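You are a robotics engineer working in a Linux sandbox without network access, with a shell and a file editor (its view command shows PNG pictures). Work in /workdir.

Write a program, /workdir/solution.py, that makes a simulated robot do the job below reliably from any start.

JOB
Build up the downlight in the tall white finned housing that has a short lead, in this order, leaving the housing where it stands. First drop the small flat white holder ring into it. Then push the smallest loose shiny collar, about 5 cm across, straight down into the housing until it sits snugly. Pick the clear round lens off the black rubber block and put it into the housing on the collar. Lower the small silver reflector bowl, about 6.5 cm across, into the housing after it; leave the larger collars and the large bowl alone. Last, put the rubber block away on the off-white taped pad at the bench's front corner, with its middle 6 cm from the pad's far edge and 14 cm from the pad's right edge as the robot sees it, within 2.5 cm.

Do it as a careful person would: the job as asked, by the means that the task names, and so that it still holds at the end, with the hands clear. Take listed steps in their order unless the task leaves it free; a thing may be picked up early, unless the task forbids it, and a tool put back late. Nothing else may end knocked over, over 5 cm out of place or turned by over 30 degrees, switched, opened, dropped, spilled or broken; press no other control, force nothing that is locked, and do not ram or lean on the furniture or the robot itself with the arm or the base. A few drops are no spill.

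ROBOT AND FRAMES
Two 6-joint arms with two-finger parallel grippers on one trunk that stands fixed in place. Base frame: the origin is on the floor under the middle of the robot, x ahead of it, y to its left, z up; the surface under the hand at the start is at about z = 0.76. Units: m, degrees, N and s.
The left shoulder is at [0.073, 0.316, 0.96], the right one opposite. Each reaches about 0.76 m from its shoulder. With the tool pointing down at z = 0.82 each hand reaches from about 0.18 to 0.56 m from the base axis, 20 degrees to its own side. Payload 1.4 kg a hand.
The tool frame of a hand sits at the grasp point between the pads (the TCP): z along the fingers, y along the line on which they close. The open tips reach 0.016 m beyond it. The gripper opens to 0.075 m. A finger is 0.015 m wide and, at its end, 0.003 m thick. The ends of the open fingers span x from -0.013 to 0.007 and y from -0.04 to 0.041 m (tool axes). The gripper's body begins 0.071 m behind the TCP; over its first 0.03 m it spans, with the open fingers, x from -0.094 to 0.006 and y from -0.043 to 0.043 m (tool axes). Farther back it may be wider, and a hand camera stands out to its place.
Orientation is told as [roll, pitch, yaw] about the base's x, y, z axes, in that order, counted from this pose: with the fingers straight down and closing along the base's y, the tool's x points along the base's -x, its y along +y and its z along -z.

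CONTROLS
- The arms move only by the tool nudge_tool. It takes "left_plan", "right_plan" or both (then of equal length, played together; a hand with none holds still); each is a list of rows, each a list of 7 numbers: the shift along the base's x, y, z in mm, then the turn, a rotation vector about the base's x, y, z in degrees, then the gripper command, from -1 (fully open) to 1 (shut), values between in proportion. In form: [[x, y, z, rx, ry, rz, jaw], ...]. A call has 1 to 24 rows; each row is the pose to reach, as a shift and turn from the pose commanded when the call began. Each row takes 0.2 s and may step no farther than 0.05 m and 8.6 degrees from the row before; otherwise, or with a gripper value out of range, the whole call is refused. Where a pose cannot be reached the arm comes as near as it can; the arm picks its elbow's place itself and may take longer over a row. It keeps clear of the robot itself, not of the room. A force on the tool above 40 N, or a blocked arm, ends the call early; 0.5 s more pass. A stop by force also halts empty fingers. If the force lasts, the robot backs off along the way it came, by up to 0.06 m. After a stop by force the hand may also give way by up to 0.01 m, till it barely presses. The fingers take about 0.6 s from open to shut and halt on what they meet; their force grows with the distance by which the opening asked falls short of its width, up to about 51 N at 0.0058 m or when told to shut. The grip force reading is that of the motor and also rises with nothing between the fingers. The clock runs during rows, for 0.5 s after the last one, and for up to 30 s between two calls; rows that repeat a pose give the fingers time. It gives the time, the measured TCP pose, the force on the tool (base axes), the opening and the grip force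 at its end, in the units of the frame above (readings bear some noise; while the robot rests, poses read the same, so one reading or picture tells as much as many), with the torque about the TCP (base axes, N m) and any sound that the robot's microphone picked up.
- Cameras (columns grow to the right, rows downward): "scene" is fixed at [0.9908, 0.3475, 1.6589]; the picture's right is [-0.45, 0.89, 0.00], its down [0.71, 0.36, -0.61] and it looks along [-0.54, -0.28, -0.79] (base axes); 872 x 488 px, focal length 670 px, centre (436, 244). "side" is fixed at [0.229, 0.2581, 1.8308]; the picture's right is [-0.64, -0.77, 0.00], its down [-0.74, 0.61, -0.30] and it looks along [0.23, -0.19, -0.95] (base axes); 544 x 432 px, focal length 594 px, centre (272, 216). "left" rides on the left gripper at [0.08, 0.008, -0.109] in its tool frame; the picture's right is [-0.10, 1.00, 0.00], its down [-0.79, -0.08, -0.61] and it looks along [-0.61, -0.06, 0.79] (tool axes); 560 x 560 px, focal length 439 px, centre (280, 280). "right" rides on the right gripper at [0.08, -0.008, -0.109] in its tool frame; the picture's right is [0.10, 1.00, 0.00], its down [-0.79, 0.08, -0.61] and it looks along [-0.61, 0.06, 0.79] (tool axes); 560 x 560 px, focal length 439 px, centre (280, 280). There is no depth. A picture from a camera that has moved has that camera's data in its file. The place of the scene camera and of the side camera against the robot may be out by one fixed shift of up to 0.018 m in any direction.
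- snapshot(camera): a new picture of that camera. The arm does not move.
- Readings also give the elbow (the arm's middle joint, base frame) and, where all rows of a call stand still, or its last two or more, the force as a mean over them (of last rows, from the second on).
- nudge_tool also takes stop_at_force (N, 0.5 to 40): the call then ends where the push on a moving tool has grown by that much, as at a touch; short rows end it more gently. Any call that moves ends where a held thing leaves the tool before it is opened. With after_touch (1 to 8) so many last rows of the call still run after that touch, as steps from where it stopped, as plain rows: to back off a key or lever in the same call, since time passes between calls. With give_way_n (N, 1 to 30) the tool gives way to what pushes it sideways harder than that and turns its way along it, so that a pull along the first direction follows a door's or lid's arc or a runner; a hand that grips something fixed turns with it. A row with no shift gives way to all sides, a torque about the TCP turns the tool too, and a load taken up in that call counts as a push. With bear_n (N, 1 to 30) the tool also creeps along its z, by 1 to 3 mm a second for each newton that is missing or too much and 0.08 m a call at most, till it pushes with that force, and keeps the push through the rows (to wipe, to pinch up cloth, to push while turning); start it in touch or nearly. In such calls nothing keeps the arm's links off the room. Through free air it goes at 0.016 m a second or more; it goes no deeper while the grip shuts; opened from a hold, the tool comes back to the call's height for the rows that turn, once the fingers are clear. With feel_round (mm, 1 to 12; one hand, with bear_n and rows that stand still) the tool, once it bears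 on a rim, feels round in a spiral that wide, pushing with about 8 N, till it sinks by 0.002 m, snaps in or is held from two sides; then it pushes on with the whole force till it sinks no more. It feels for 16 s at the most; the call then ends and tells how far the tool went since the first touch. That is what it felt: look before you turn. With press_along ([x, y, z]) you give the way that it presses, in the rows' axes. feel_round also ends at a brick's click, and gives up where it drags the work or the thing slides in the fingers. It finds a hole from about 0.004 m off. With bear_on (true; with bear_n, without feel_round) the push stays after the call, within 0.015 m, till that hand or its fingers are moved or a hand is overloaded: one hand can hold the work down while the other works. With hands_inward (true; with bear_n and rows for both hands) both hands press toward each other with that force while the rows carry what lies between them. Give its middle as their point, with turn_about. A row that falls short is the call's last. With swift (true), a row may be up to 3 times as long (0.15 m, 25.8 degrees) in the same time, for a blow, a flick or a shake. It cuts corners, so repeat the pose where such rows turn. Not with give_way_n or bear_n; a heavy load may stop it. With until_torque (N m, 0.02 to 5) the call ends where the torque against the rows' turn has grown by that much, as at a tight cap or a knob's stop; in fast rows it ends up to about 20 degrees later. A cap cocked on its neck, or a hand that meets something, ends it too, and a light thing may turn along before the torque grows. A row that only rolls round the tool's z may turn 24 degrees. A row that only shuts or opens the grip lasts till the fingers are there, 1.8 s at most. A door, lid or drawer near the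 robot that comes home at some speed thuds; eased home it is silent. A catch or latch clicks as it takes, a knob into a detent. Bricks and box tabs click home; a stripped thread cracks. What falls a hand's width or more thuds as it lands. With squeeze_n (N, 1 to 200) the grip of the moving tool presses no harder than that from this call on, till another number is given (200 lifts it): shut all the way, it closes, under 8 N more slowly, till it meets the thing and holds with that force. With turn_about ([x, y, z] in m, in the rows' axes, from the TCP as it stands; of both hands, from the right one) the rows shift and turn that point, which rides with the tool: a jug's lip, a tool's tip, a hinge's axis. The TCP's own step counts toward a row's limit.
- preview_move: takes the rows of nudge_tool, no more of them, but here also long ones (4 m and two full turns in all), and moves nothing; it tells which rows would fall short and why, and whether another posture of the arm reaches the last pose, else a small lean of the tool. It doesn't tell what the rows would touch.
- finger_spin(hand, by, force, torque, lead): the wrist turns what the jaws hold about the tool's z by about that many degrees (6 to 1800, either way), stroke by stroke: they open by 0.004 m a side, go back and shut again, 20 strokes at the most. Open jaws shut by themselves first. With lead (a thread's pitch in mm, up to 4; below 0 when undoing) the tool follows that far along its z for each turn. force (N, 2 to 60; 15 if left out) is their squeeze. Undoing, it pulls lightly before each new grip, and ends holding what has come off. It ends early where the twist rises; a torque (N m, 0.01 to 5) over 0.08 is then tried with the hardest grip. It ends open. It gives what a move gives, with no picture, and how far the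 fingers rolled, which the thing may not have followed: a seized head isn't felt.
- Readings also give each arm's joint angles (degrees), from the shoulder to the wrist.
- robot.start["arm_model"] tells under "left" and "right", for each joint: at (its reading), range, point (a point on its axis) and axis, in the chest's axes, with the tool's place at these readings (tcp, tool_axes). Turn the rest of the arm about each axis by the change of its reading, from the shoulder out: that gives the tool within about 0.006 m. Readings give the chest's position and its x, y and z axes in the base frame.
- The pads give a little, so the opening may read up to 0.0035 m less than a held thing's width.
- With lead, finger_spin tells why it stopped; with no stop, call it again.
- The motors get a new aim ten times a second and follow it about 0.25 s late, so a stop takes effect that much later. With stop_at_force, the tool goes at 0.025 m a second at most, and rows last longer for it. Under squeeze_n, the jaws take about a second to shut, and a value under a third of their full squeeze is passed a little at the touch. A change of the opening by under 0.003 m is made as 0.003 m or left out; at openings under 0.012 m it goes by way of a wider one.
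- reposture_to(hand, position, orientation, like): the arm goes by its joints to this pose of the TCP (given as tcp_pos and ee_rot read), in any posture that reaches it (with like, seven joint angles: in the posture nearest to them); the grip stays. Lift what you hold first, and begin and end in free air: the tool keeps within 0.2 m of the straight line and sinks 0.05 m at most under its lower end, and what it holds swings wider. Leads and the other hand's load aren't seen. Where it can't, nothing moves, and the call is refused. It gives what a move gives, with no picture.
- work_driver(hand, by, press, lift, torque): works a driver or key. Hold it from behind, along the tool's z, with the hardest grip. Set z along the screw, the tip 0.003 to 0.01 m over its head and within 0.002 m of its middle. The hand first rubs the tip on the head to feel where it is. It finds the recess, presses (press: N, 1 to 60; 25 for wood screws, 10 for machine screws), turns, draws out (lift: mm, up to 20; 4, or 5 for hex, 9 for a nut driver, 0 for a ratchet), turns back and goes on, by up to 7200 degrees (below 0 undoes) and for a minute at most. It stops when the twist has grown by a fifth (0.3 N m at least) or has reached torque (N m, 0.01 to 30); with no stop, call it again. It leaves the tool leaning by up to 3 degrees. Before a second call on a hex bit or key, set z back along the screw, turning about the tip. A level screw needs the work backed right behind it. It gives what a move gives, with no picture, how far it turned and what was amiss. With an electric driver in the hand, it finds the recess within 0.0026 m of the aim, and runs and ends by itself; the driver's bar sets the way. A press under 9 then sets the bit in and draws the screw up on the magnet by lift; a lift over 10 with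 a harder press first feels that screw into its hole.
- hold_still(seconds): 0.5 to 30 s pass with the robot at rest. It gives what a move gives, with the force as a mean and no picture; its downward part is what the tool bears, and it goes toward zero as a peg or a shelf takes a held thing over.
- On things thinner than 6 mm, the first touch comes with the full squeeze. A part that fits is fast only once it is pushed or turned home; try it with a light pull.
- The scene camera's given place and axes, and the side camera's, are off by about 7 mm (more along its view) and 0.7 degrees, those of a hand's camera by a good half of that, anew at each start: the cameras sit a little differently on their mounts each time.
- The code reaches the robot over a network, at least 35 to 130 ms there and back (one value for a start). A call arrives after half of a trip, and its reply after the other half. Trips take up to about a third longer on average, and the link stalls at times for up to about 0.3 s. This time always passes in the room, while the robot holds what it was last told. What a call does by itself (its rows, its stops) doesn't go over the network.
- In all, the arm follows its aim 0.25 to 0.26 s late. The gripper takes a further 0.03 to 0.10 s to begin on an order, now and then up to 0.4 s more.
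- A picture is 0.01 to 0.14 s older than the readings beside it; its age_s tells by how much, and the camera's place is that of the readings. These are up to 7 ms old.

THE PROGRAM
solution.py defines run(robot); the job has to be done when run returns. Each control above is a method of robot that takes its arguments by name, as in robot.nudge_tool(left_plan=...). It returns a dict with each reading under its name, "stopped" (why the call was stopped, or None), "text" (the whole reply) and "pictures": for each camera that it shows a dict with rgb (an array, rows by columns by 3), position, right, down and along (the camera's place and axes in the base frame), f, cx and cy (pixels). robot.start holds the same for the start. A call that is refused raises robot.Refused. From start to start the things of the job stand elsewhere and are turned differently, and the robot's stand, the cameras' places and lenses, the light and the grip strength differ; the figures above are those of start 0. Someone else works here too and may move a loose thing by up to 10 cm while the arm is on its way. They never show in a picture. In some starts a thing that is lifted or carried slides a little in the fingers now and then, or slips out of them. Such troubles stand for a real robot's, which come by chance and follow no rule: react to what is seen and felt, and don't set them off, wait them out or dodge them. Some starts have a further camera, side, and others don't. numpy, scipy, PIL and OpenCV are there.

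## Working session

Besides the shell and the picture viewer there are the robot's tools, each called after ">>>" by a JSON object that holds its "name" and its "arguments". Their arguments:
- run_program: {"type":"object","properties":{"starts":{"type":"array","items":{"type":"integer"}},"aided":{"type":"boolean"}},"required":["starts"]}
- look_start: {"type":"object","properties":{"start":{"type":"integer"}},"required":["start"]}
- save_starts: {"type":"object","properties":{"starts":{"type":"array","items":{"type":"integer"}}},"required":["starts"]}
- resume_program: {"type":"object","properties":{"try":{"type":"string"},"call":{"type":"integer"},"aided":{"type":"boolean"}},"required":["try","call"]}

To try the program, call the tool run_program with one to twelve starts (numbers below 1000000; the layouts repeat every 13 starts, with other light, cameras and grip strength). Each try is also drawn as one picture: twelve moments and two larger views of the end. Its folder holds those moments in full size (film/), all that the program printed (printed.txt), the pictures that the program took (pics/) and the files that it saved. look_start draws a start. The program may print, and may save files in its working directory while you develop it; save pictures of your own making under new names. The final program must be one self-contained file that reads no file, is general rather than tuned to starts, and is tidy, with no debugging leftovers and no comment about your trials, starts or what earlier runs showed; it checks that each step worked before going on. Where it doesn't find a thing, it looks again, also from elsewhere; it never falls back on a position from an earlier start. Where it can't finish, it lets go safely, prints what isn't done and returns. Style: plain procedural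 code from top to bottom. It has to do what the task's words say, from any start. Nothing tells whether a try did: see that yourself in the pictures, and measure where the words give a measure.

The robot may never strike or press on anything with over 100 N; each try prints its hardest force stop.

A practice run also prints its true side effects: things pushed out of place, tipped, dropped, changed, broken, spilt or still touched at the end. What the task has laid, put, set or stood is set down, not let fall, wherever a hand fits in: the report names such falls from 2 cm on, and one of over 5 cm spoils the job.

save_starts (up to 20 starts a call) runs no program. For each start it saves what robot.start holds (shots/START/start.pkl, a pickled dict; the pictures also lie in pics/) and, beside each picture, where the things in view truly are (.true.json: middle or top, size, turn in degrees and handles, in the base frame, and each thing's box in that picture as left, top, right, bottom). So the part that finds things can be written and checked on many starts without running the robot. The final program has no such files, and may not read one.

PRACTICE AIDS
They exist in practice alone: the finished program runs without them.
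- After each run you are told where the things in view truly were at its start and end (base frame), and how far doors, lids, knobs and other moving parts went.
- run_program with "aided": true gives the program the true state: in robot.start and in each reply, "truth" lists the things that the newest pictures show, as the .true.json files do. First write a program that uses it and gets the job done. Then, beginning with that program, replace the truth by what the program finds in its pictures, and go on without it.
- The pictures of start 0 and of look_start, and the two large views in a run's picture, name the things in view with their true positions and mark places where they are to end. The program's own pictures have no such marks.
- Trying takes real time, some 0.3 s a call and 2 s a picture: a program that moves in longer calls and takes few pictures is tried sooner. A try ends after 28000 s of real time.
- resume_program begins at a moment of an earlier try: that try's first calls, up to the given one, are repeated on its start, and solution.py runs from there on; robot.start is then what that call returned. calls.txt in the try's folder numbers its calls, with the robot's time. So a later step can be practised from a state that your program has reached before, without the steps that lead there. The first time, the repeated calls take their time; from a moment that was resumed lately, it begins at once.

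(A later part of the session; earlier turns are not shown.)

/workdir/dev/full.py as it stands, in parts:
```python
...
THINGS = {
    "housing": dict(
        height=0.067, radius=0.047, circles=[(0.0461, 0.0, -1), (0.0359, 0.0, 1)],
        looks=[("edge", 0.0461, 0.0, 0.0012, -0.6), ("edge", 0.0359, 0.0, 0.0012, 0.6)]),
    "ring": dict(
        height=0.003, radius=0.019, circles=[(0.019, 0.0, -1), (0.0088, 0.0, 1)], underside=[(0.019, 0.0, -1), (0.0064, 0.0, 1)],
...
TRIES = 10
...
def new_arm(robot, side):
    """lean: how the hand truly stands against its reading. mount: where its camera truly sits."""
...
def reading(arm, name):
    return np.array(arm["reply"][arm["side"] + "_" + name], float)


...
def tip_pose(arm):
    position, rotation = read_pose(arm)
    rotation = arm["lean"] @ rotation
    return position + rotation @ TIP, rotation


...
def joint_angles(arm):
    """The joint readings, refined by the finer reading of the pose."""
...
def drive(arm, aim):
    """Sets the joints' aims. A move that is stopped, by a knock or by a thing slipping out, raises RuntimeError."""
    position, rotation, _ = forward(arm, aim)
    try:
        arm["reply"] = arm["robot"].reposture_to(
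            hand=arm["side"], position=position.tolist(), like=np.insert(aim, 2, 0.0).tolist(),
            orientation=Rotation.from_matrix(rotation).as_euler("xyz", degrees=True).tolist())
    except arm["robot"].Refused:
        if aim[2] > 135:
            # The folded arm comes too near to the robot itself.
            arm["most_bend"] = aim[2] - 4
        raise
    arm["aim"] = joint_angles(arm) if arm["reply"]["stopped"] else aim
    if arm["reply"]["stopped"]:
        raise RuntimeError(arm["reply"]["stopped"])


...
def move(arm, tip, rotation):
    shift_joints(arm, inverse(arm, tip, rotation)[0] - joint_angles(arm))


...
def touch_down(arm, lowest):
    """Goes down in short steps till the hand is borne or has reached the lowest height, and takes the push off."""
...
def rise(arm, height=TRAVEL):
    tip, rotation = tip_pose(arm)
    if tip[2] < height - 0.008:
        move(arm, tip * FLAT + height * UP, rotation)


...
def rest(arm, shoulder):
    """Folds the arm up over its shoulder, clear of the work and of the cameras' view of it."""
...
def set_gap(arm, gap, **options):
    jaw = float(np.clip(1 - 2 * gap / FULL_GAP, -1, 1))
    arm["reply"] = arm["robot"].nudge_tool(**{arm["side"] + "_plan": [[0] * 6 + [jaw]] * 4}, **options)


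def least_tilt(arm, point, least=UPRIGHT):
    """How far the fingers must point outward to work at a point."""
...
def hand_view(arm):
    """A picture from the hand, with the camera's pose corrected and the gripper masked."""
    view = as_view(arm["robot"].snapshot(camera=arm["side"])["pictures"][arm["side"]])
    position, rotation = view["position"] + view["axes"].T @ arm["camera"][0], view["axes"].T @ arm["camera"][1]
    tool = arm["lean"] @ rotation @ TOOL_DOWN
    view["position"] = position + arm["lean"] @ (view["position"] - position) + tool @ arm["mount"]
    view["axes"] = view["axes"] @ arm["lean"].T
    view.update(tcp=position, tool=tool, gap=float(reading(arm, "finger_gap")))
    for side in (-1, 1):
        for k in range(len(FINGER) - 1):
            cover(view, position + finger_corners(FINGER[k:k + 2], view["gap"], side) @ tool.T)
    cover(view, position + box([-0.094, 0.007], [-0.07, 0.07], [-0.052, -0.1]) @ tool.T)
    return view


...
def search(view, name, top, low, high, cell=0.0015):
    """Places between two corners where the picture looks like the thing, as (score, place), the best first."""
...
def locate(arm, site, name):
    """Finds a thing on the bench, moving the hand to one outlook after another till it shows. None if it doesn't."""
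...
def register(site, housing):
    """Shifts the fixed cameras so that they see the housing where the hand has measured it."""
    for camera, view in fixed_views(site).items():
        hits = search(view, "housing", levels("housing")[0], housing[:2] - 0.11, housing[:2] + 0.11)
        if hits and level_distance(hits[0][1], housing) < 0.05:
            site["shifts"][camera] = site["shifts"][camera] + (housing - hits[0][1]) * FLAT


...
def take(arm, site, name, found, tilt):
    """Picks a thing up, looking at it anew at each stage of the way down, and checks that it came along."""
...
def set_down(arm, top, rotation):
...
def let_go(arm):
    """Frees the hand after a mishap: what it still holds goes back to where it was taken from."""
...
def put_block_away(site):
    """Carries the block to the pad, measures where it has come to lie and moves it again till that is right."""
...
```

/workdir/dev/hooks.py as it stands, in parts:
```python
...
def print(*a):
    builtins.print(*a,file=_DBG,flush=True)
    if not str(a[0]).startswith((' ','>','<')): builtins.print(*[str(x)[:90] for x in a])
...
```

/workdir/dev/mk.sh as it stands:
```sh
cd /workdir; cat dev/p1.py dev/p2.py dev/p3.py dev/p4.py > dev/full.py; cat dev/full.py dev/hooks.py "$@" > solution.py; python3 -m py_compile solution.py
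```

>>> {"name": "run_program", "arguments": {"starts": [1050,1052], "aided": true}}

```text
start 1050: the program ran to its end; ended at 211 s after 254 calls; force stops 0; side effects: none; picture: runs/105_start1050/film.png
truly, at the start (base frame, m): holder ring middle [0.58, 0.275, 0.762], turned 167.0 degrees; downlight housing middle [0.516, 0.05, 0.794], turned 4.0 degrees; reflector collar middle [0.41, -0.01, 0.774], turned -90.0 degrees; first housing mouth top [0.516, 0.05, 0.775], turned 12.0 degrees; lens middle [0.39, 0.09, 0.785], turned -90.0 degrees; reflector middle [0.43, 0.19, 0.776], turned -90.0 degrees; rubber block middle [0.39, 0.09, 0.772], turned -90.0 degrees; taped work pad top [0.384, -0.232, 0.762], turned -90.0 degrees; right torque collar middle [0.375, -0.355, 0.971], turned to 60.0 degrees (shut 0.0, open 200.0); electric screwdriver middle [0.376, -0.355, 1.085], turned -60.0 degrees; right driver bit middle [0.374, -0.355, 0.917], turned to -0.0 degrees (shut 0.0, open 360.0); tissue paper middle [0.314, -0.265, 0.762], its own corners [[0.274, -0.246, 0.762], [0.295, -0.305, 0.762], [0.353, -0.283, 0.762], [0.332, -0.225, 0.762]], 100% lying open; right start lever middle [0.388, -0.376, 1.057], turned to -0.0 degrees (shut 0.0, open 4.0); tissue paper middle [0.36, 0.306, 0.762], its own corners [[0.351, 0.303, 0.764], [0.356, 0.297, 0.76], [0.369, 0.308, 0.76], [0.363, 0.315, 0.76]], 100% lying open; large reflector collar middle [0.418, 0.652, 0.78], turned -22.0 degrees; lead connector middle [0.502, -0.036, 0.763], turned -27.0 degrees
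truly, at the end (base frame, m): holder ring middle [0.514, 0.051, 0.778], turned 142.0 degrees; downlight housing middle [0.515, 0.051, 0.794], turned 4.0 degrees; reflector collar middle [0.515, 0.052, 0.79], turned -119.0 degrees; first housing mouth top [0.515, 0.051, 0.775], turned 12.0 degrees; lens middle [0.516, 0.053, 0.805], turned -116.0 degrees; reflector middle [0.515, 0.051, 0.812], turned -101.0 degrees; rubber block middle [0.453, -0.257, 0.774], turned -86.0 degrees; taped work pad top [0.384, -0.232, 0.762], turned -90.0 degrees; electric screwdriver middle [0.376, -0.355, 1.085], turned -60.0 degrees; right start lever middle [0.388, -0.376, 1.057], turned to -0.0 degrees (shut 0.0, open 4.0); right torque collar middle [0.375, -0.355, 0.971], turned to 60.0 degrees (shut 0.0, open 200.0); right driver bit middle [0.374, -0.355, 0.917], turned to -0.0 degrees (shut 0.0, open 360.0); tissue paper middle [0.314, -0.265, 0.762], its own corners [[0.274, -0.246, 0.762], [0.295, -0.305, 0.762], [0.353, -0.283, 0.762], [0.332, -0.225, 0.762]], 100% lying open; tissue paper middle [0.36, 0.306, 0.762], its own corners [[0.351, 0.303, 0.764], [0.356, 0.297, 0.76], [0.369, 0.308, 0.76], [0.363, 0.315, 0.76]], 100% lying open
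truly, parts that move: right torque collar turns from 0 (shut) to 200 (open) degrees: 60 at the start, 60 to 60 on the way, 60 at the end; right driver bit turns from 0 (shut) to 360 (open) degrees: -0 at the start, -0 to -0 on the way, -0 at the end; right start lever turns from 0 (shut) to 4 (open) degrees: -0 at the start, -0 to -0 on the way, -0 at the end; first housing left screw turns from 1800 (shut) to 0 (open) degrees: -0 at the start, -0 to -0 on the way, -0 at the end
done
calls 254 pics 75 real 267 s cpu 21

start 1052: the program ran to its end; ended at 256 s after 289 calls; force stops 0; side effects: none; picture: runs/105_start1052/film.png
truly, at the start (base frame, m): holder ring middle [0.437, 0.376, 0.762], turned 149.0 degrees; downlight housing middle [0.575, 0.148, 0.794], turned 71.0 degrees; reflector collar middle [0.41, 0.09, 0.774], turned -90.0 degrees; first housing mouth top [0.575, 0.148, 0.775], turned 79.0 degrees; lens middle [0.39, 0.19, 0.785], turned -90.0 degrees; reflector middle [0.43, 0.29, 0.776], turned -90.0 degrees; rubber block middle [0.39, 0.19, 0.772], turned -90.0 degrees; taped work pad top [0.384, -0.132, 0.762], turned -90.0 degrees; right torque collar middle [0.375, -0.255, 0.971], turned to 60.0 degrees (shut 0.0, open 200.0); electric screwdriver middle [0.376, -0.255, 1.085], turned -60.0 degrees; right driver bit middle [0.374, -0.255, 0.917], turned to -0.0 degrees (shut 0.0, open 360.0); right start lever middle [0.388, -0.276, 1.057], turned to -0.0 degrees (shut 0.0, open 4.0); tissue paper middle [0.314, -0.165, 0.762], its own corners [[0.274, -0.146, 0.762], [0.295, -0.205, 0.762], [0.353, -0.183, 0.762], [0.332, -0.125, 0.762]], 100% lying open; tissue paper middle [0.36, 0.406, 0.762], its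 own corners [[0.351, 0.403, 0.764], [0.356, 0.397, 0.76], [0.369, 0.408, 0.76], [0.363, 0.415, 0.76]], 100% lying open; small downlight housing middle [0.541, -0.119, 0.783], turned -90.0 degrees; screw middle [0.575, -0.022, 0.763], turned -80.0 degrees
truly, at the end (base frame, m): holder ring middle [0.572, 0.145, 0.778], turned 87.0 degrees; downlight housing middle [0.573, 0.146, 0.794], turned 74.0 degrees; reflector collar middle [0.573, 0.145, 0.79], turned -100.0 degrees; first housing mouth top [0.573, 0.146, 0.775], turned 82.0 degrees; lens middle [0.575, 0.145, 0.805], turned -99.0 degrees; reflector middle [0.574, 0.146, 0.812], turned -105.0 degrees; rubber block middle [0.455, -0.159, 0.774], turned -136.0 degrees; taped work pad top [0.384, -0.132, 0.762], turned -90.0 degrees; electric screwdriver middle [0.376, -0.255, 1.085], turned -60.0 degrees; right start lever middle [0.388, -0.276, 1.057], turned to -0.0 degrees (shut 0.0, open 4.0); right torque collar middle [0.375, -0.255, 0.971], turned to 60.0 degrees (shut 0.0, open 200.0); right driver bit middle [0.374, -0.255, 0.917], turned to -0.0 degrees (shut 0.0, open 360.0); tissue paper middle [0.314, -0.165, 0.762], its own corners [[0.274, -0.146, 0.762], [0.295, -0.205, 0.762], [0.353, -0.183, 0.762], [0.332, -0.125, 0.762]], 100% lying open; tissue paper middle [0.36, 0.406, 0.762], its own corners [[0.351, 0.403, 0.764], [0.356, 0.397, 0.76], [0.369, 0.408, 0.76], [0.363, 0.415, 0.76]], 100% lying open
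truly, parts that move: right torque collar turns from 0 (shut) to 200 (open) degrees: 60 at the start, 60 to 60 on the way, 60 at the end; right driver bit turns from 0 (shut) to 360 (open) degrees: -0 at the start, -0 to -0 on the way, -0 at the end; right start lever turns from 0 (shut) to 4 (open) degrees: -0 at the start, -0 to -0 on the way, -0 at the end
ring: stopped (left hand): the held thing left the tool; the commanded pose is now the mea
ring: stopped (left hand): the held thing left the tool; the commanded pose is now the mea
done
calls 289 pics 83 real 317 s cpu 25
```

```bash
cd /workdir; awk '$2>225 && $2<275' runs/104_start1050/calls.txt | tr '\n' ';' | sed 's/reposture_to/mv/g; s/snapshot/pic/g; s/nudge_tool/gap/g' | cut -c1-1800; echo; grep -n "ring\|STOP\|SOUND" runs/105_start1052/dbg.txt | grep -v "rin-H" | head -30 | cut -c1-170; sed -n 16,36p runs/105_start1052/dbg.txt | cut -c1-170; python3 - <<'E'
import cv2,numpy as np
a=[cv2.imread('/workdir/runs/104_start1050/film/'+n) for n in ('06_250s.png','08_309s.png')]
print(a[0].shape); cv2.imwrite('/tmp/a.png',np.hstack([cv2.resize(x,None,fx=700/x.shape[1],fy=700/x.shape[1],interpolation=cv2.INTER_AREA) for x in a]))
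E
```

```text
273 225.2 s hold_still;274 226.1 s mv;275 227.7 s gap;276 228.5 s mv;277 229.8 s mv;278 231.1 s mv;279 231.1 s pic;280 231.2 s pic;281 232.5 s pic;282 232.6 s pic;283 234.9 s mv;284 235.9 s mv;285 237.0 s mv;286 237.3 s pic;287 239.1 s gap;288 240.2 s mv;289 241.2 s mv;290 241.2 s pic;291 244.3 s hold_still;292 245.2 s mv;293 246.7 s gap;294 247.6 s mv;295 248.9 s mv;296 250.2 s mv;297 250.2 s pic;298 250.3 s pic;299 251.9 s pic;300 252.0 s pic;301 254.4 s mv;302 255.4 s mv;303 256.5 s mv;304 256.6 s pic;305 258.4 s gap;306 259.5 s mv;307 260.4 s mv;308 260.5 s pic;309 263.5 s hold_still;310 264.4 s mv;311 266.0 s gap;312 266.8 s mv;313 268.1 s mv;314 269.4 s mv;315 269.5 s pic;316 269.5 s pic;317 270.8 s pic;318 270.9 s pic;319 273.2 s mv;320 274.2 s mv;

9:> build_in ['ring'] t=5.9 call=10
10:> locate ['ring'] t=5.9 call=10
13:   [1] confirm ring [433.  370.  765.1] d [-0.5  0.   2.1] tilt [-0.3  0.2]  q 0.96 err [-4.  -6.   2.1]
14:> take ['ring', 23] t=10.0 call=15
18:   [2] confirm ring [435.8 375.9 763.9] d [ 2.1  5.1 -1.3] tilt [ 0.5 -0. ]  q 0.99 err [-1.2 -0.1  0.9]
20:   [3] confirm ring [434.7 377.7 764. ] d [-1.1  2.2  0.2] tilt [0.2 0.1]  q 0.99 err [-2.3  1.7  1. ]
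23:  STOPPED reposture_to stopped (left hand): the held thing left the tool; the commanded pose is now the measured one 
26:ring: stopped (left hand): the held thing left the tool; the commanded pose is now the measured one
30:> look_inside ['ring'] t=25.1 call=28
34:   [5] look_inside ring [569.6 145.4 772.3] d [-2.9  2.4 -7.9] tilt [0.1 0.3]  q 0.26 err [ 131.6 -228.6    9.3]
36:> locate ['ring'] t=27.6 call=31
39:   [6] confirm ring [435.3 367.5 765.8] d [-1.2  0.5  2.8] tilt [-0.5  0.1]  q 1.00 err [-2.7 -6.5  2.8]
40:> take ['ring', 23] t=31.7 call=36
44:   [7] confirm ring [436.6 375.1 763.9] d [ 1.   6.2 -2. ] tilt [-0.2 -0.1]  q 0.99 err [-1.4  1.1  0.9]
46:   [8] confirm ring [435.6 375.5 763.6] d [-0.9  0.3 -0.3] tilt [-0.   0.1]  q 1.00 err [-2.4  1.5  0.6]
49:  STOPPED reposture_to stopped (left hand): the held thing left the tool; the commanded pose is now the measured one 
52:ring: stopped (left hand): the held thing left the tool; the commanded pose is now the measured one
56:> look_inside ['ring'] t=48.3 call=49
60:   [10] look_inside ring [570.  145.  767.4] d [ -2.5   1.7 -12.2] tilt [-1.   0.4]  q 0.28 err [ 131.  -227.     4.4]
62:> locate ['ring'] t=50.8 call=52
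65:   [11] confirm ring [436.  365.7 765.5] d [-0.5  0.2  2.5] tilt [-0.6  0.3]  q 0.94 err [-3.  -6.3  2.5]
66:> take ['ring', 23] t=55.0 call=57
70:   [12] confirm ring [434.1 368.4 763.9] d [-2.7  1.1 -1.7] tilt [-0.   1.7]  q 0.99 err [-4.9 -3.6  0.9]
72:   [13] confirm ring [435.5 368.8 763.9] d [-0.2  0.4 -0.1] tilt [-0.  -0.1]  q 1.00 err [-3.5 -3.2  0.9]
76:   [14] see_load ring [432.3 369.  782.7] d [-0.4  0.4  0.5] tilt [-0.4  0.5]  q 0.80 err [-3.7 -2.   1.7]
77:> put_in ['ring'] t=65.3 call=67
85:   [15] see_load ring [574.4 142.3 848.7] d [ 0.2  0.6 -1. ] tilt [ 0.1 -0.2]  q 0.83 err [-0.6 -1.7  2.7]
88:   [17] see_load ring [573.6 145.7 837.5] d [0.  0.1 1.4] tilt [1.7 2.6]  q 0.97 err [-2.4 -1.3  3.5]
94:  release ring top [573.8 147.3 806.7] off [ 1.2 -0.6  4. ]
95:  TRUE [('ring', [0.574, 0.147, 0.803], 3, [0.8, 0.806]), ('housing', [0.575, 0.148, 0.794], 0, [0.76, 0.828])]
      . 17 move<travel tip [435.7 372.  877. ] F [5.2 0.9 0.6] gap 52.1/0  H [575 148 794] t0
      . 18 move<travel tip [432.1 369.6 798.8] F [0.4 0.4 2.3] gap 52.1/0  H [575 148 794] t0
   [2] confirm ring [435.8 375.9 763.9] d [ 2.1  5.1 -1.3] tilt [ 0.5 -0. ]  q 0.99 err [-1.2 -0.1  0.9]
      . 20 move<take tip [435.1 374.5 774. ] F [3.6 0.  0.7] gap 52.1/0  H [575 148 794] t0
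   [3] confirm ring [434.7 377.7 764. ] d [-1.1  2.2  0.2] tilt [0.2 0.1]  q 0.99 err [-2.3  1.7  1. ]
      . 22 move<take tip [433.9 376.9 759.9] F [ 0.  -1.4  1.5] gap 52.1/0  H [575 148 794] t0
      . 23 gap>0.0 tip [434.1 377.6 759.8] F [-1.  -0.7  1.7] gap 36.3/12  H [575 148 794] t0
  STOPPED reposture_to stopped (left hand): the held thing left the tool; the commanded pose is now the measured one 
      . 24 move<take tip [432.8 375.9 777.5] F [-1.  -0.5  0.3] gap 25.4/0  H [575 148 794] t0 rin-H [-137  226] bot 760 t0
< raised take RuntimeError('stopped (left hand): the held thing left the tool; the commanded pose is now the measured one')
ring: stopped (left hand): the held thing left the tool; the commanded pose is now the measured one
> let_go [] t=19.4 call=24
      . 27 move<rise tip [435.4 376.4 880.4] F [-2.7 -1.  -1.9] gap 0.0/26  H [575 148 794] t0 rin-H [-137  226] bot 760 t0
      . 28 gap>75.0 tip [433.7 375.5 880.3] F [-2.  -0.7 -1.2] gap 74.8/0  H [575 148 794] t0 rin-H [-137  226] bot 760 t0
> look_inside ['ring'] t=25.1 call=28
      . 29 travel<look_at tip [523.2 260.8 897.8] F [-10.1   1.2  -1.7] gap 74.8/0  H [575 148 794] t0 rin-H [-137  226] bot 760 t0
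      . 30 move<travel tip [615.1 147.8 914.5] F [5.2 0.7 2.4] gap 74.8/0  H [575 148 794] t0 rin-H [-137  226] bot 760 t0
   [4] look_inside housing [572.5 143.6 829.2] d [-1.2  2.1  1.1] tilt [-0.7  0.1]  q 0.90 err [-2.5 -4.4  2.2]
   [5] look_inside ring [569.6 145.4 772.3] d [-2.9  2.4 -7.9] tilt [0.1 0.3]  q 0.26 err [ 131.6 -228.6    9.3]
<  tip [615.1 147.8 914.5] gap 74.80000000000001 F [5.2 0.7 2.4] None
> locate ['ring'] t=27.6 call=31
(400, 640, 3)
```

View /tmp/a.png

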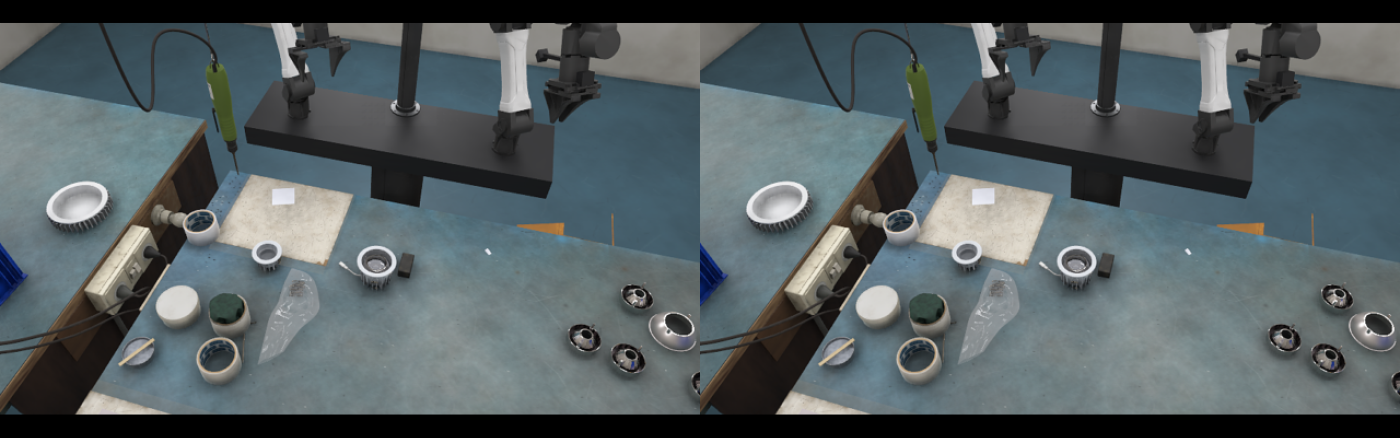

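```bash
cd /workdir; cat > dev/t57.py <<'E'
import re,glob,collections,numpy as np
S=collections.defaultdict(list)
for d in sorted(glob.glob('/workdir/runs/*_start*/dbg.txt')):
    run=d.split('/')[-2]; T=open(d).read(); 
    for seg in T.split('> take [')[1:]:
        name=seg.split("'")[1]; seg=re.split(r'> let_go|> look_inside|> locate',seg)[0]
        g=re.findall(r'gap>(?:0\.0|41\.0) tip \[([^]]*)\] F \[([^]]*)\] gap ([\d.]+)/(\d+)',seg)
        if not g: continue
        lost='left the tool' in seg or 'no longer' in seg or 'sits badly' in seg
        stage='ok' if not lost else 'lift' if 'raised take' in seg else 'carry'
        S[name].append((run,stage,float(g[0][2]),int(g[0][3])))
for n,v in S.items():
    print(n,collections.Counter(x[1] for x in v))
per=collections.defaultdict(list)
for n,v in S.items():
    for r,s,g,f in v: per[r].append(n[:3]+':'+s[0]+('(%.1f/%d)'%(g,f) if s!='ok' else ''))
for r,v in sorted(per.items()):
    if any(':l' in x for x in v): print(r,' '.join(v))
v=S['ring']; print('ring ok gap/force',np.percentile([x[2] for x in v if x[1]=='ok'],[5,50,95]),np.percentile([x[3] for x in v if x[1]=='ok'],[5,50,95]))
E
python3 dev/t57.py | tail -45
cat > dev/x53.py <<'E'

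def _run(robot):
    left, right = new_arm(robot, "left"), new_arm(robot, "right")
    left["inward"], right["inward"] = -1, 1
    site = dict(robot=robot, left=left, right=right, places={}, aside=np.zeros(3),loose=["housing"],
                hands={name: ["left", "right"] if name == "block" else ["left"] for name in THINGS},shifts={camera: np.zeros(3) for camera in ("scene", "side") if camera in robot.start["pictures"]})
    register(site,locate(left, site, "housing")['top'])
    global TRIES; TRIES=3
    builtins.print(put_block_away(site))
E
sh dev/mk.sh dev/x53.py; grep -n "" runs/104_start1050/calls.txt | sed -n 238,275p | awk '{print $1,$2,$4}' | tr '\n' ';' | sed 's/reposture_to/mv/g; s/snapshot/pic/g; s/nudge_tool/gap/g'
```

```text
ring Counter({'ok': 233, 'carry': 20, 'lift': 12})
collar Counter({'ok': 1261, 'carry': 12, 'lift': 7})
lens Counter({'ok': 134, 'carry': 8})
block Counter({'ok': 116, 'carry': 4})
reflector Counter({'ok': 131, 'carry': 6, 'lift': 2})
031_start25 rin:l(36.1/11) rin:l(36.1/14) rin:o rin:o col:o len:o blo:o ref:o
043_start17 rin:l(36.6/15) rin:o col:o len:o
046_start33 rin:l(36.2/13) rin:o col:o len:o blo:o ref:o ref:o
046_start39 rin:o col:o len:o blo:o ref:l(35.0/0) ref:o ref:o
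050_start29 rin:c(37.1/13) rin:l(36.2/12) rin:o col:o len:o blo:o ref:o
053_start100 rin:l(36.7/12) rin:o col:o len:o blo:o ref:o
053_start102 rin:o col:o len:o blo:o blo:o ref:l(35.0/0) ref:o
064_start125 rin:o rin:o rin:o rin:o rin:o rin:o rin:o rin:o rin:l(36.5/51) rin:o rin:o rin:o
064_start135 rin:o rin:o rin:o rin:c(36.9/13) rin:l(37.2/6) rin:o rin:o rin:c(37.2/14) rin:o rin:o rin:o rin:c(37.2/14)
085_start182 col:o col:o col:o col:o col:o col:o col:o col:o col:o col:o col:o col:o col:o col:o col:o col:o col:o col:o col:o col:o col:o col:o col:o col:o col:o col:o col:o col:o col:o col:o col:o col:o col:o col:o col:l(50.5/14) col:o col:o col:o col:o col:o col:o col:o col:o col:o col:o
085_start195 col:o col:o col:o col:o col:o col:o col:o col:o col:o col:o col:o col:o col:o col:o col:o col:o col:o col:o col:l(50.3/14) col:o col:o col:o col:o col:o col:o col:o col:o col:o col:o col:o col:o col:o col:o col:o col:o col:o col:o col:o col:o col:o col:o col:o col:o col:o col:l(51.4/13)
088_start198 col:o col:o col:o col:o col:o col:o col:o col:o col:o col:o col:o col:o col:o col:o col:o col:o col:o col:o col:o col:o col:o col:o col:o col:o col:o col:o col:o col:l(50.7/12) col:o col:o col:o col:o col:o col:o col:l(50.7/13) col:o col:o col:o col:o col:o col:o col:o col:o col:o col:o col:o col:o col:o col:o col:l(51.3/12) col:o col:o col:o col:o col:o col:o col:o col:o col:o col:o col:o col:o col:o col:o col:o col:o col:o col:o col:o col:o col:o col:o col:o col:o col:o col:o col:o col:o col:o col:o col:o col:o col:o col:o col:o col:o col:o col:o col:o col:o col:o col:o col:o col:o col:o col:o col:o col:o col:o col:o col:o col:o col:o col:o col:o col:o col:o col:o col:o col:o col:o col:o col:o col:o col:o col:o col:o col:o col:o col:o col:o col:o col:o col:o col:o col:o col:o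 col:o
095_start178 rin:c(36.6/14) rin:l(22.6/0) rin:o col:o
101_start244 rin:o col:l(33.4/0) col:o len:o blo:o ref:o
102_start273 rin:l(35.7/14) rin:o
105_start1052 rin:l(36.3/12) rin:l(36.1/12) rin:o col:o len:o blo:o ref:o
ring ok gap/force [36.3 37.  37.2] [ 7. 13. 48.]
238:238 190.0 mv;239:239 191.3 mv;240:240 191.3 pic;241:241 191.4 pic;242:242 192.8 pic;243:243 192.8 pic;244:244 195.2 mv;245:245 196.3 mv;246:246 197.4 mv;247:247 197.4 pic;248:248 197.5 pic;249:249 199.8 gap;250:250 200.8 mv;251:251 201.7 mv;252:252 201.8 pic;253:253 203.4 mv;254:254 203.4 pic;255:255 205.9 hold_still;256:256 206.8 mv;257:257 208.2 gap;258:258 209.1 mv;259:259 210.3 mv;260:260 211.6 mv;261:261 211.6 pic;262:262 211.7 pic;263:263 213.1 pic;264:264 213.3 pic;265:265 215.8 mv;266:266 216.8 mv;267:267 217.9 mv;268:268 217.9 pic;269:269 220.0 gap;270:270 221.2 mv;271:271 222.1 mv;272:272 222.1 pic;273:273 225.2 hold_still;274:274 226.1 mv;275:275 227.7 gap;
```

```bash
cd /workdir; cat > dev/t58.py <<'E'
import re,glob,numpy as np
num=lambda s:np.array([float(x) for x in re.findall(r'-?\d+\.?\d*',s)])
R=[];K=[]
for d in sorted(glob.glob('/workdir/runs/*_start*/dbg.txt')):
    run=d.split('/')[-2]; T=open(d).read()
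    if int(run[:3])<40 or run[:3]=='064': continue
    for seg in T.split("> take ['ring'")[1:]:
        seg=re.split(r'> let_go|> look_inside|> locate',seg)[0]
        m=re.search(r'gap>0\.0 tip \[([^]]*)\] F \[([^]]*)\] gap ([\d.]+)/(\d+)',seg)
        if not m: continue
        c=re.findall(r'confirm ring \[([^]]*)\].*err \[([^]]*)\]',seg[:m.start()])
        if not c: continue
        lost='left the tool' in seg or 'no longer' in seg or 'sits badly' in seg
        st=0 if not lost else 1 if 'raised take' in seg else 2
        tip,top,err=num(m[1]),num(c[-1][0]),num(c[-1][1])
        u=top[:2]-[73,316]; u/=np.linalg.norm(u)
        R.append((st,float(m[3]),int(m[4]),tip[2]-top[2],(tip-top)[:2]@u,err[2],num(m[2])[2],int(num(seg[:8])[0]))); K.append(run)
R=np.array(R); np.set_printoptions(precision=1,suppress=True,linewidth=200)
print('st gap force dz du errz Fz tilt')
for s in range(3): print(s,(R[:,0]==s).sum(),'mean',R[R[:,0]==s].mean(0),'sd',R[R[:,0]==s].std(0))
for k,r in zip(K,R):
    if r[0] or r[1]<36.5: print(k,r)
E
python3 dev/t58.py
```

```text
st gap force dz du errz Fz tilt
0 152 mean [ 0.  36.2 12.9 -3.4  1.2  4.8  2.2 27.3] sd [0.  4.7 2.2 0.9 1.7 3.1 0.7 4.4]
1 8 mean [ 1.  34.6 11.2 -3.8 -0.2  4.   2.3 26.5] sd [0.  4.5 4.4 1.  0.6 2.8 0.7 3.7]
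2 13 mean [ 2.  36.8 13.1 -4.   0.5  5.1  2.1 25.6] sd [0.  0.2 0.8 0.8 0.8 2.7 0.5 3.5]
043_start16 [ 2.  37.2 14.  -5.   0.1  9.4  1.6 23. ]
043_start17 [ 1.  36.6 15.  -3.5 -0.3  0.8  3.  29. ]
043_start28 [ 2.  36.6 12.  -4.   0.5  7.   2.1 23. ]
046_start33 [ 1.  36.2 13.  -3.5 -0.7  5.1  2.2 31. ]
050_start29 [ 2.  37.1 13.  -5.7 -0.9 10.3  2.3 23. ]
050_start29 [ 1.  36.2 12.  -4.4 -0.8  8.7  2.  23. ]
050_start29 [ 0.  36.2 12.  -4.2 -0.1  8.5  2.5 23. ]
050_start36 [ 0.   0.  23.  -2.5  1.4  2.3  1.2 23. ]
051_start52 [ 0.  36.  10.  -2.9  2.5  4.5  1.5 33. ]
053_start100 [ 1.  36.7 12.  -5.5  0.1  5.4  2.6 25. ]
053_start111 [ 2.  36.7 12.  -2.2  2.4  4.3  2.4 33. ]
059_start113 [ 2.  37.  13.  -3.9  0.4  4.2  2.6 25. ]
063_start109 [ 2.  36.6 12.  -4.3  1.4  3.4  1.4 25. ]
063_start119 [ 2.  36.7 14.  -4.1  0.7  6.3  1.4 23. ]
063_start120 [ 0.   0.  18.  -0.7  2.7 10.9 -0.8 23. ]
067_start129 [ 0.  36.1 11.  -3.6  0.5  0.6  2.9 23. ]
084_start168 [ 0.  36.4 13.  -3.8  0.6  0.9  2.8 23. ]
084_start170 [ 2.  36.7 13.  -3.4  0.4  2.2  2.3 23. ]
084_start171 [ 0.  36.2 13.  -3.1 -0.4  5.9  3.2 23. ]
084_start174 [ 2.  36.7 14.  -4.6 -0.2  4.   2.6 25. ]
084_start175 [ 2.  36.9 14.  -3.2  0.9  6.8  2.4 33. ]
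090_start1028 [ 2.  37.  12.  -4.2  0.6  2.9  2.  23. ]
090_start1028 [ 0.  36.2 12.  -4.   1.8  2.6  1.2 23. ]
095_start178 [ 2.  36.6 14.  -4.  -0.   5.4  1.3 25. ]
095_start178 [ 1.  22.6  0.  -1.9  1.   6.4  1.3 25. ]
097_start201 [ 0.  19.7  0.  -1.5  1.1  6.5  2.5 33. ]
097_start214 [ 0.  16.7  0.  -1.6  8.7  7.1  2.9 33. ]
098_start201 [ 0.  36.4 13.  -4.1  1.5  7.5  3.3 33. ]
101_start246 [ 0.  36.4 10.  -3.5 -1.1  0.3  4.  23. ]
101_start251 [ 2.  36.7 13.  -3.4  1.   0.7  3.  29. ]
102_start267 [ 0.  36.  11.  -0.3  7.3  2.9  1.7 35. ]
102_start273 [ 1.  35.7 14.  -3.1  0.2  3.6  2.2 33. ]
105_start1052 [ 1.  36.3 12.  -4.2 -0.6  1.   1.7 23. ]
105_start1052 [ 1.  36.1 12.  -3.9 -0.7  0.6  3.6 23. ]
```

>>> {"name": "resume_program", "arguments": {"try": "104_start1050", "call": 260, "aided": true}}

```text
start 1050: the program crashed; ended at 212 s after 0 calls; force stops 0; side effects: none; picture: runs/106_start1050/film.png
truly, at the start (base frame, m): holder ring middle [0.58, 0.275, 0.762], turned 167.0 degrees; downlight housing middle [0.516, 0.05, 0.794], turned 4.0 degrees; reflector collar middle [0.41, -0.01, 0.774], turned -90.0 degrees; first housing mouth top [0.516, 0.05, 0.775], turned 12.0 degrees; lens middle [0.39, 0.09, 0.785], turned -90.0 degrees; reflector middle [0.43, 0.19, 0.776], turned -90.0 degrees; rubber block middle [0.39, 0.09, 0.772], turned -90.0 degrees; taped work pad top [0.384, -0.232, 0.762], turned -90.0 degrees; right torque collar middle [0.375, -0.355, 0.971], turned to 60.0 degrees (shut 0.0, open 200.0); electric screwdriver middle [0.376, -0.355, 1.085], turned -60.0 degrees; right driver bit middle [0.374, -0.355, 0.917], turned to -0.0 degrees (shut 0.0, open 360.0); tissue paper middle [0.314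, -0.265, 0.762], its own corners [[0.274, -0.246, 0.762], [0.295, -0.305, 0.762], [0.353, -0.283, 0.762], [0.332, -0.225, 0.762]], 100% lying open; right start lever middle [0.388, -0.376, 1.057], turned to -0.0 degrees (shut 0.0, open 4.0); tissue paper middle [0.36, 0.306, 0.762], its own corners [[0.351, 0.303, 0.764], [0.356, 0.297, 0.76], [0.369, 0.308, 0.76], [0.363, 0.315, 0.76]], 100% lying open; large reflector collar middle [0.418, 0.652, 0.78], turned -22.0 degrees; lead connector middle [0.502, -0.036, 0.763], turned -27.0 degrees
truly, at the end (base frame, m): holder ring middle [0.516, 0.05, 0.778], turned 141.0 degrees; downlight housing middle [0.515, 0.05, 0.794], turned 4.0 degrees; reflector collar middle [0.515, 0.051, 0.79], turned -118.0 degrees; first housing mouth top [0.515, 0.05, 0.775], turned 12.0 degrees; reflector middle [0.515, 0.05, 0.812], turned -100.0 degrees; rubber block middle [0.422, 0.101, 0.772], turned -89.0 degrees; taped work pad top [0.384, -0.232, 0.762], turned -90.0 degrees; electric screwdriver middle [0.376, -0.355, 1.085], turned -60.0 degrees; right start lever middle [0.388, -0.376, 1.057], turned to -0.0 degrees (shut 0.0, open 4.0); right torque collar middle [0.375, -0.355, 0.971], turned to 60.0 degrees (shut 0.0, open 200.0); right driver bit middle [0.374, -0.355, 0.917], turned to -0.0 degrees (shut 0.0, open 360.0); tissue paper middle [0.314, -0.265, 0.762], its own corners [[0.274, -0.246, 0.762], [0.295, -0.305, 0.762], [0.353, -0.283, 0.762], [0.332, -0.225, 0.762]], 100% lying open; tissue paper middle [0.36, 0.306, 0.762], its own corners [[0.351, 0.303, 0.764], [0.356, 0.297, 0.76], [0.369, 0.308, 0.76], [0.363, 0.315, 0.76]], 100% lying open
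truly, parts that move: right torque collar turns from 0 (shut) to 200 (open) degrees: 60 at the start, 60 to 60 on the way, 60 at the end; right driver bit turns from 0 (shut) to 360 (open) degrees: -0 at the start, -0 to -0 on the way, -0 at the end; right start lever turns from 0 (shut) to 4 (open) degrees: -0 at the start, -0 to -0 on the way, -0 at the end
calls 0 pics 0 real 0 s cpu 0
Traceback (most recent call last):
  File "solution.py", line 1366, in run
    try: _run(_Count(robot))
         ~~~~^^^^^^^^^^^^^^^
  File "solution.py", line 1372, in _run
    left, right = new_arm(robot, "left"), new_arm(robot, "right")
                  ~~~~~~~^^^^^^^^^^^^^^^
  File "solution.py", line 156, in new_arm
    view, (position, rotation) = as_view(robot.start["pictures"][side]), read_pose(arm)
                                         ~~~~~~~~~~~~~~~~~~~~~~~^^^^^^
KeyError: 'left'
```

```bash
cd /workdir; python3 - <<'E'
import glob,re,collections
n=0; lost=collections.Counter(); bad=collections.Counter()
for f in sorted(glob.glob('runs/*_start*/printed.txt')):
    r=f.split('/')[1]; T=open(f).read()
    if int(r[:3])<31 or not re.search(r'^(done|not done)',T,re.M): continue
    n+=1
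    L=set(re.findall(r'^(\w+): .*(?:left the tool|no longer)',T,re.M))
    for p in L: lost[p]+=1
    m=re.search(r'^not done: (\w+)',T,re.M)
    if m:
        c=collections.Counter(l[:48] for l in T.split('\n') if l.startswith(m[1]+':'))
        print(r,m[1],dict(c)); bad[m[1]]+=m[1] in L
print(n,lost,bad)
E
```

```text
035_start16 ring {}
035_start17 lens {}
035_start20 lens {}
043_start17 lens {'lens: the fingers would not let go of the lens': 1}
043_start27 reflector {'reflector: the reflector is not to be seen under': 1, 'reflector: it found no way there; nothing moved': 7}
043_start28 ring {'ring: stopped (left hand): the held thing left t': 1}
053_start111 ring {'ring: stopped (left hand): the held thing left t': 1}
063_start119 ring {'ring: stopped (left hand): the held thing left t': 1}
067_start136 lens {'lens: it found no way there; nothing moved': 5}
077_start1018 block {}
097_start195 block {}
097_start198 block {}
097_start199 block {}
097_start201 block {}
097_start214 block {}
104_start1050 block {'block: the block is not to be seen under the han': 10}
104_start1052 ring {'ring: the ring sits badly in the fingers': 1, 'ring: stopped (left hand): the held thing left t': 2}
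210 Counter({'ring': 26, 'stopped': 5, 'reflector': 2, 'collar': 2, 'block': 2, 'lens': 1}) Counter({'ring': 4, 'lens': 0, 'reflector': 0, 'block': 0})
```

```bash
cd /workdir; for r in 043_start28 053_start111 063_start119; do echo $r; grep -o "H \[[^]]*\] t[0-9]* rin-H.*" runs/$r/dbg.txt | tail -1; grep -B3 -A1 -m1 STOPPED runs/$r/dbg.txt | cut -c1-160; done; python3 - <<'E'
import re,glob,collections
for d in sorted(glob.glob('/workdir/runs/*_start*/dbg.txt')):
    run=d.split('/')[-2]; T=open(d).read()
    if int(run[:3])<40 or run[:3] in('085','088','086','087'): continue
    for seg in T.split('> take [')[1:]:
        name=seg.split("'")[1]; seg=re.split(r'> let_go|> look_inside|> locate',seg)[0]
        if 'left the tool' not in seg: continue
        m=list(re.finditer(r'\. (\d+) gap>(?:0\.0|41\.0) tip',seg))
        e=re.search(r'left the tool.*\n\s+\. (\d+) (\S+)',seg)
        if m and e: print(run[:3]+run[9:],name[:3],int(e[1])-int(m[0][1]),e[2][:10],end=' | ')
E
```

```text
043_start28
H [489  65 794] t0 rin-H [69 63] bot 760 t180
> line_up [0.0025] t=17.0 call=23
      . 24 move<rise tip [556.8 178.7 881.8] F [-5.1  1.  -2.3] gap 36.6/12  H [489  65 794] t0 rin-H [ 68 115] bot 875 t0
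      . 25 travel<line_up tip [521.7 116.4 877. ] F [10.5 -3.4  0.6] gap 36.6/12  H [489  65 794] t0 rin-H [33 53] bot 870 t0
  STOPPED reposture_to stopped (left hand): the held thing left the tool; the commanded pose is now the measured one 
      . 26 move<travel tip [493.8  67.1 874.5] F [-8.9  4.2 -2.2] gap 25.4/0  H [489  65 794] t0 rin-H [69 63] bot 760 t180
053_start111
H [597  33 794] t0 rin-H [1 0] bot 776 t180
   [4] see_load ring [595.8 202.  786.8] d [-0.6 -1.   1.1] tilt [0.3 1.2]  q 1.00 err [-1.2 -1.   6.8]
> put_in ['ring'] t=18.8 call=25
> line_up [0.0025] t=18.8 call=25
  STOPPED reposture_to stopped (left hand): the held thing left the tool; the commanded pose is now the measured one 
      . 26 move<rise tip [600.9 201.1 884.7] F [ 3.4 -0.8  0.1] gap 25.7/0  H [597  33 794] t0 rin-H [ 31 125] bot 760 t180
063_start119
H [489  65 794] t0 rin-H [24 46] bot 756 t45
> put_in ['ring'] t=18.2 call=24
> line_up [0.0025] t=18.2 call=24
      . 25 move<rise tip [556.9 175.6 882.5] F [-4.9  2.6 -1.3] gap 36.7/13  H [489  65 794] t0 rin-H [ 70 113] bot 875 t3
  STOPPED reposture_to stopped (left hand): the held thing left the tool; the commanded pose is now the measured one 
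      . 26 travel<line_up tip [519.1 115.8 877.7] F [ 4.3 -2.   0.7] gap 26.5/0  H [489  65 794] t0 rin-H [24 46] bot 756 t45
04316 rin 7 move<trave | 04317 rin 1 move<take | 04328 rin 5 move<trave | 04633 rin 1 move<take | 05029 rin 1 move<take | 053100 rin 1 move<take | 053111 rin 3 move<rise | 059111 col 4 travel<lin | 063109 rin 10 trim<line_ | 063119 rin 4 travel<lin | 064125 rin 1 move<take | 064135 rin 14 move<_run | 064135 rin 1 move<take | 064135 rin 13 move<_run | 064135 rin 9 move<_run | 084175 rin 5 move<trave | 095178 rin 3 move<rise | 095178 rin 0 gap>0.0 | 101251 rin 6 move<trave | 102273 rin 1 move<take | 1051052 rin 1 move<take | 1051052 rin 1 move<take | 
```

```bash
cd /workdir; cat > dev/x54.py <<'E'

_settle=settle
def settle(arm,tip,within,tries=4):
    r=_settle(arm,tip,within,tries)
    if _R.get('touch') and tip[2]<_R['top']-0.002:
        touch_down(arm,tip[2]-0.005)
    return r
def _run(robot):
    left, right = new_arm(robot, "left"), new_arm(robot, "right"); arm=left; P=builtins.print
    left["inward"], right["inward"] = -1, 1
    site = dict(robot=robot, left=left, right=right, places={}, aside=np.zeros(3),loose=["housing", "ring", "reflector", "lens", "collar"],
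                hands={name: ["left"] for name in THINGS},shifts={camera: np.zeros(3) for camera in ("scene", "side") if camera in robot.start["pictures"]})
    if tip_pose(right)[0][1] > -0.25: rest(right, joint_angles(right)[0])
    register(site,locate(left, site, "housing")['top'])
    V=dict(A=(0.0045,0.0,False),B=(0.0045,0.0015,True),C=(0.0065,0.0015,False)); out={k:[] for k in V}
    home=None
    for k in range(18):
        v='ABC'[k%3]; d,a,_R['touch']=V[v]; THINGS['ring']['grip']=(d,)+THINGS['ring']['grip'][1:]; THINGS['ring']['ahead']=a
        stage='t'; gap=0
        try:
            found=locate(arm,site,'ring')
            if not found: P('not found'); break
            if home is None: home=found['top']
            _R['top']=found['top'][2]; print('  VARIANT',v)
            take(arm,site,'ring',found,max(least_tilt(arm,site['places']['housing']),least_tilt(arm,found['top'])))
            _R['touch']=False
            gap=reading(arm,'finger_gap')*1e3; stage='c'; rot=tip_pose(arm)[1]
            rise(arm); t=tip_pose(arm)[0]; move(arm,t+[-.03,.05,0],rot); move(arm,t+[-.05,.09,0],rot); move(arm,t,rot)
            stage='s'; set_down(arm,home,rot); out[v].append('%.1f'%gap)
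        except (RuntimeError,robot.Refused) as t:
            out[v].append('%s%.1f:%s'%(stage,gap,'LOST' if 'left the' in str(t) or 'no longer' in str(t) else str(t)[4:16].replace(' ','_'))); _R['touch']=False; let_go(arm)
    for v in V: P(v,' '.join(out[v]))
import re
_p0=print
def print(*a):
    builtins.print(*a,file=_DBG,flush=True)
E
sh dev/mk.sh dev/x54.py
```

```text
(no output)
```

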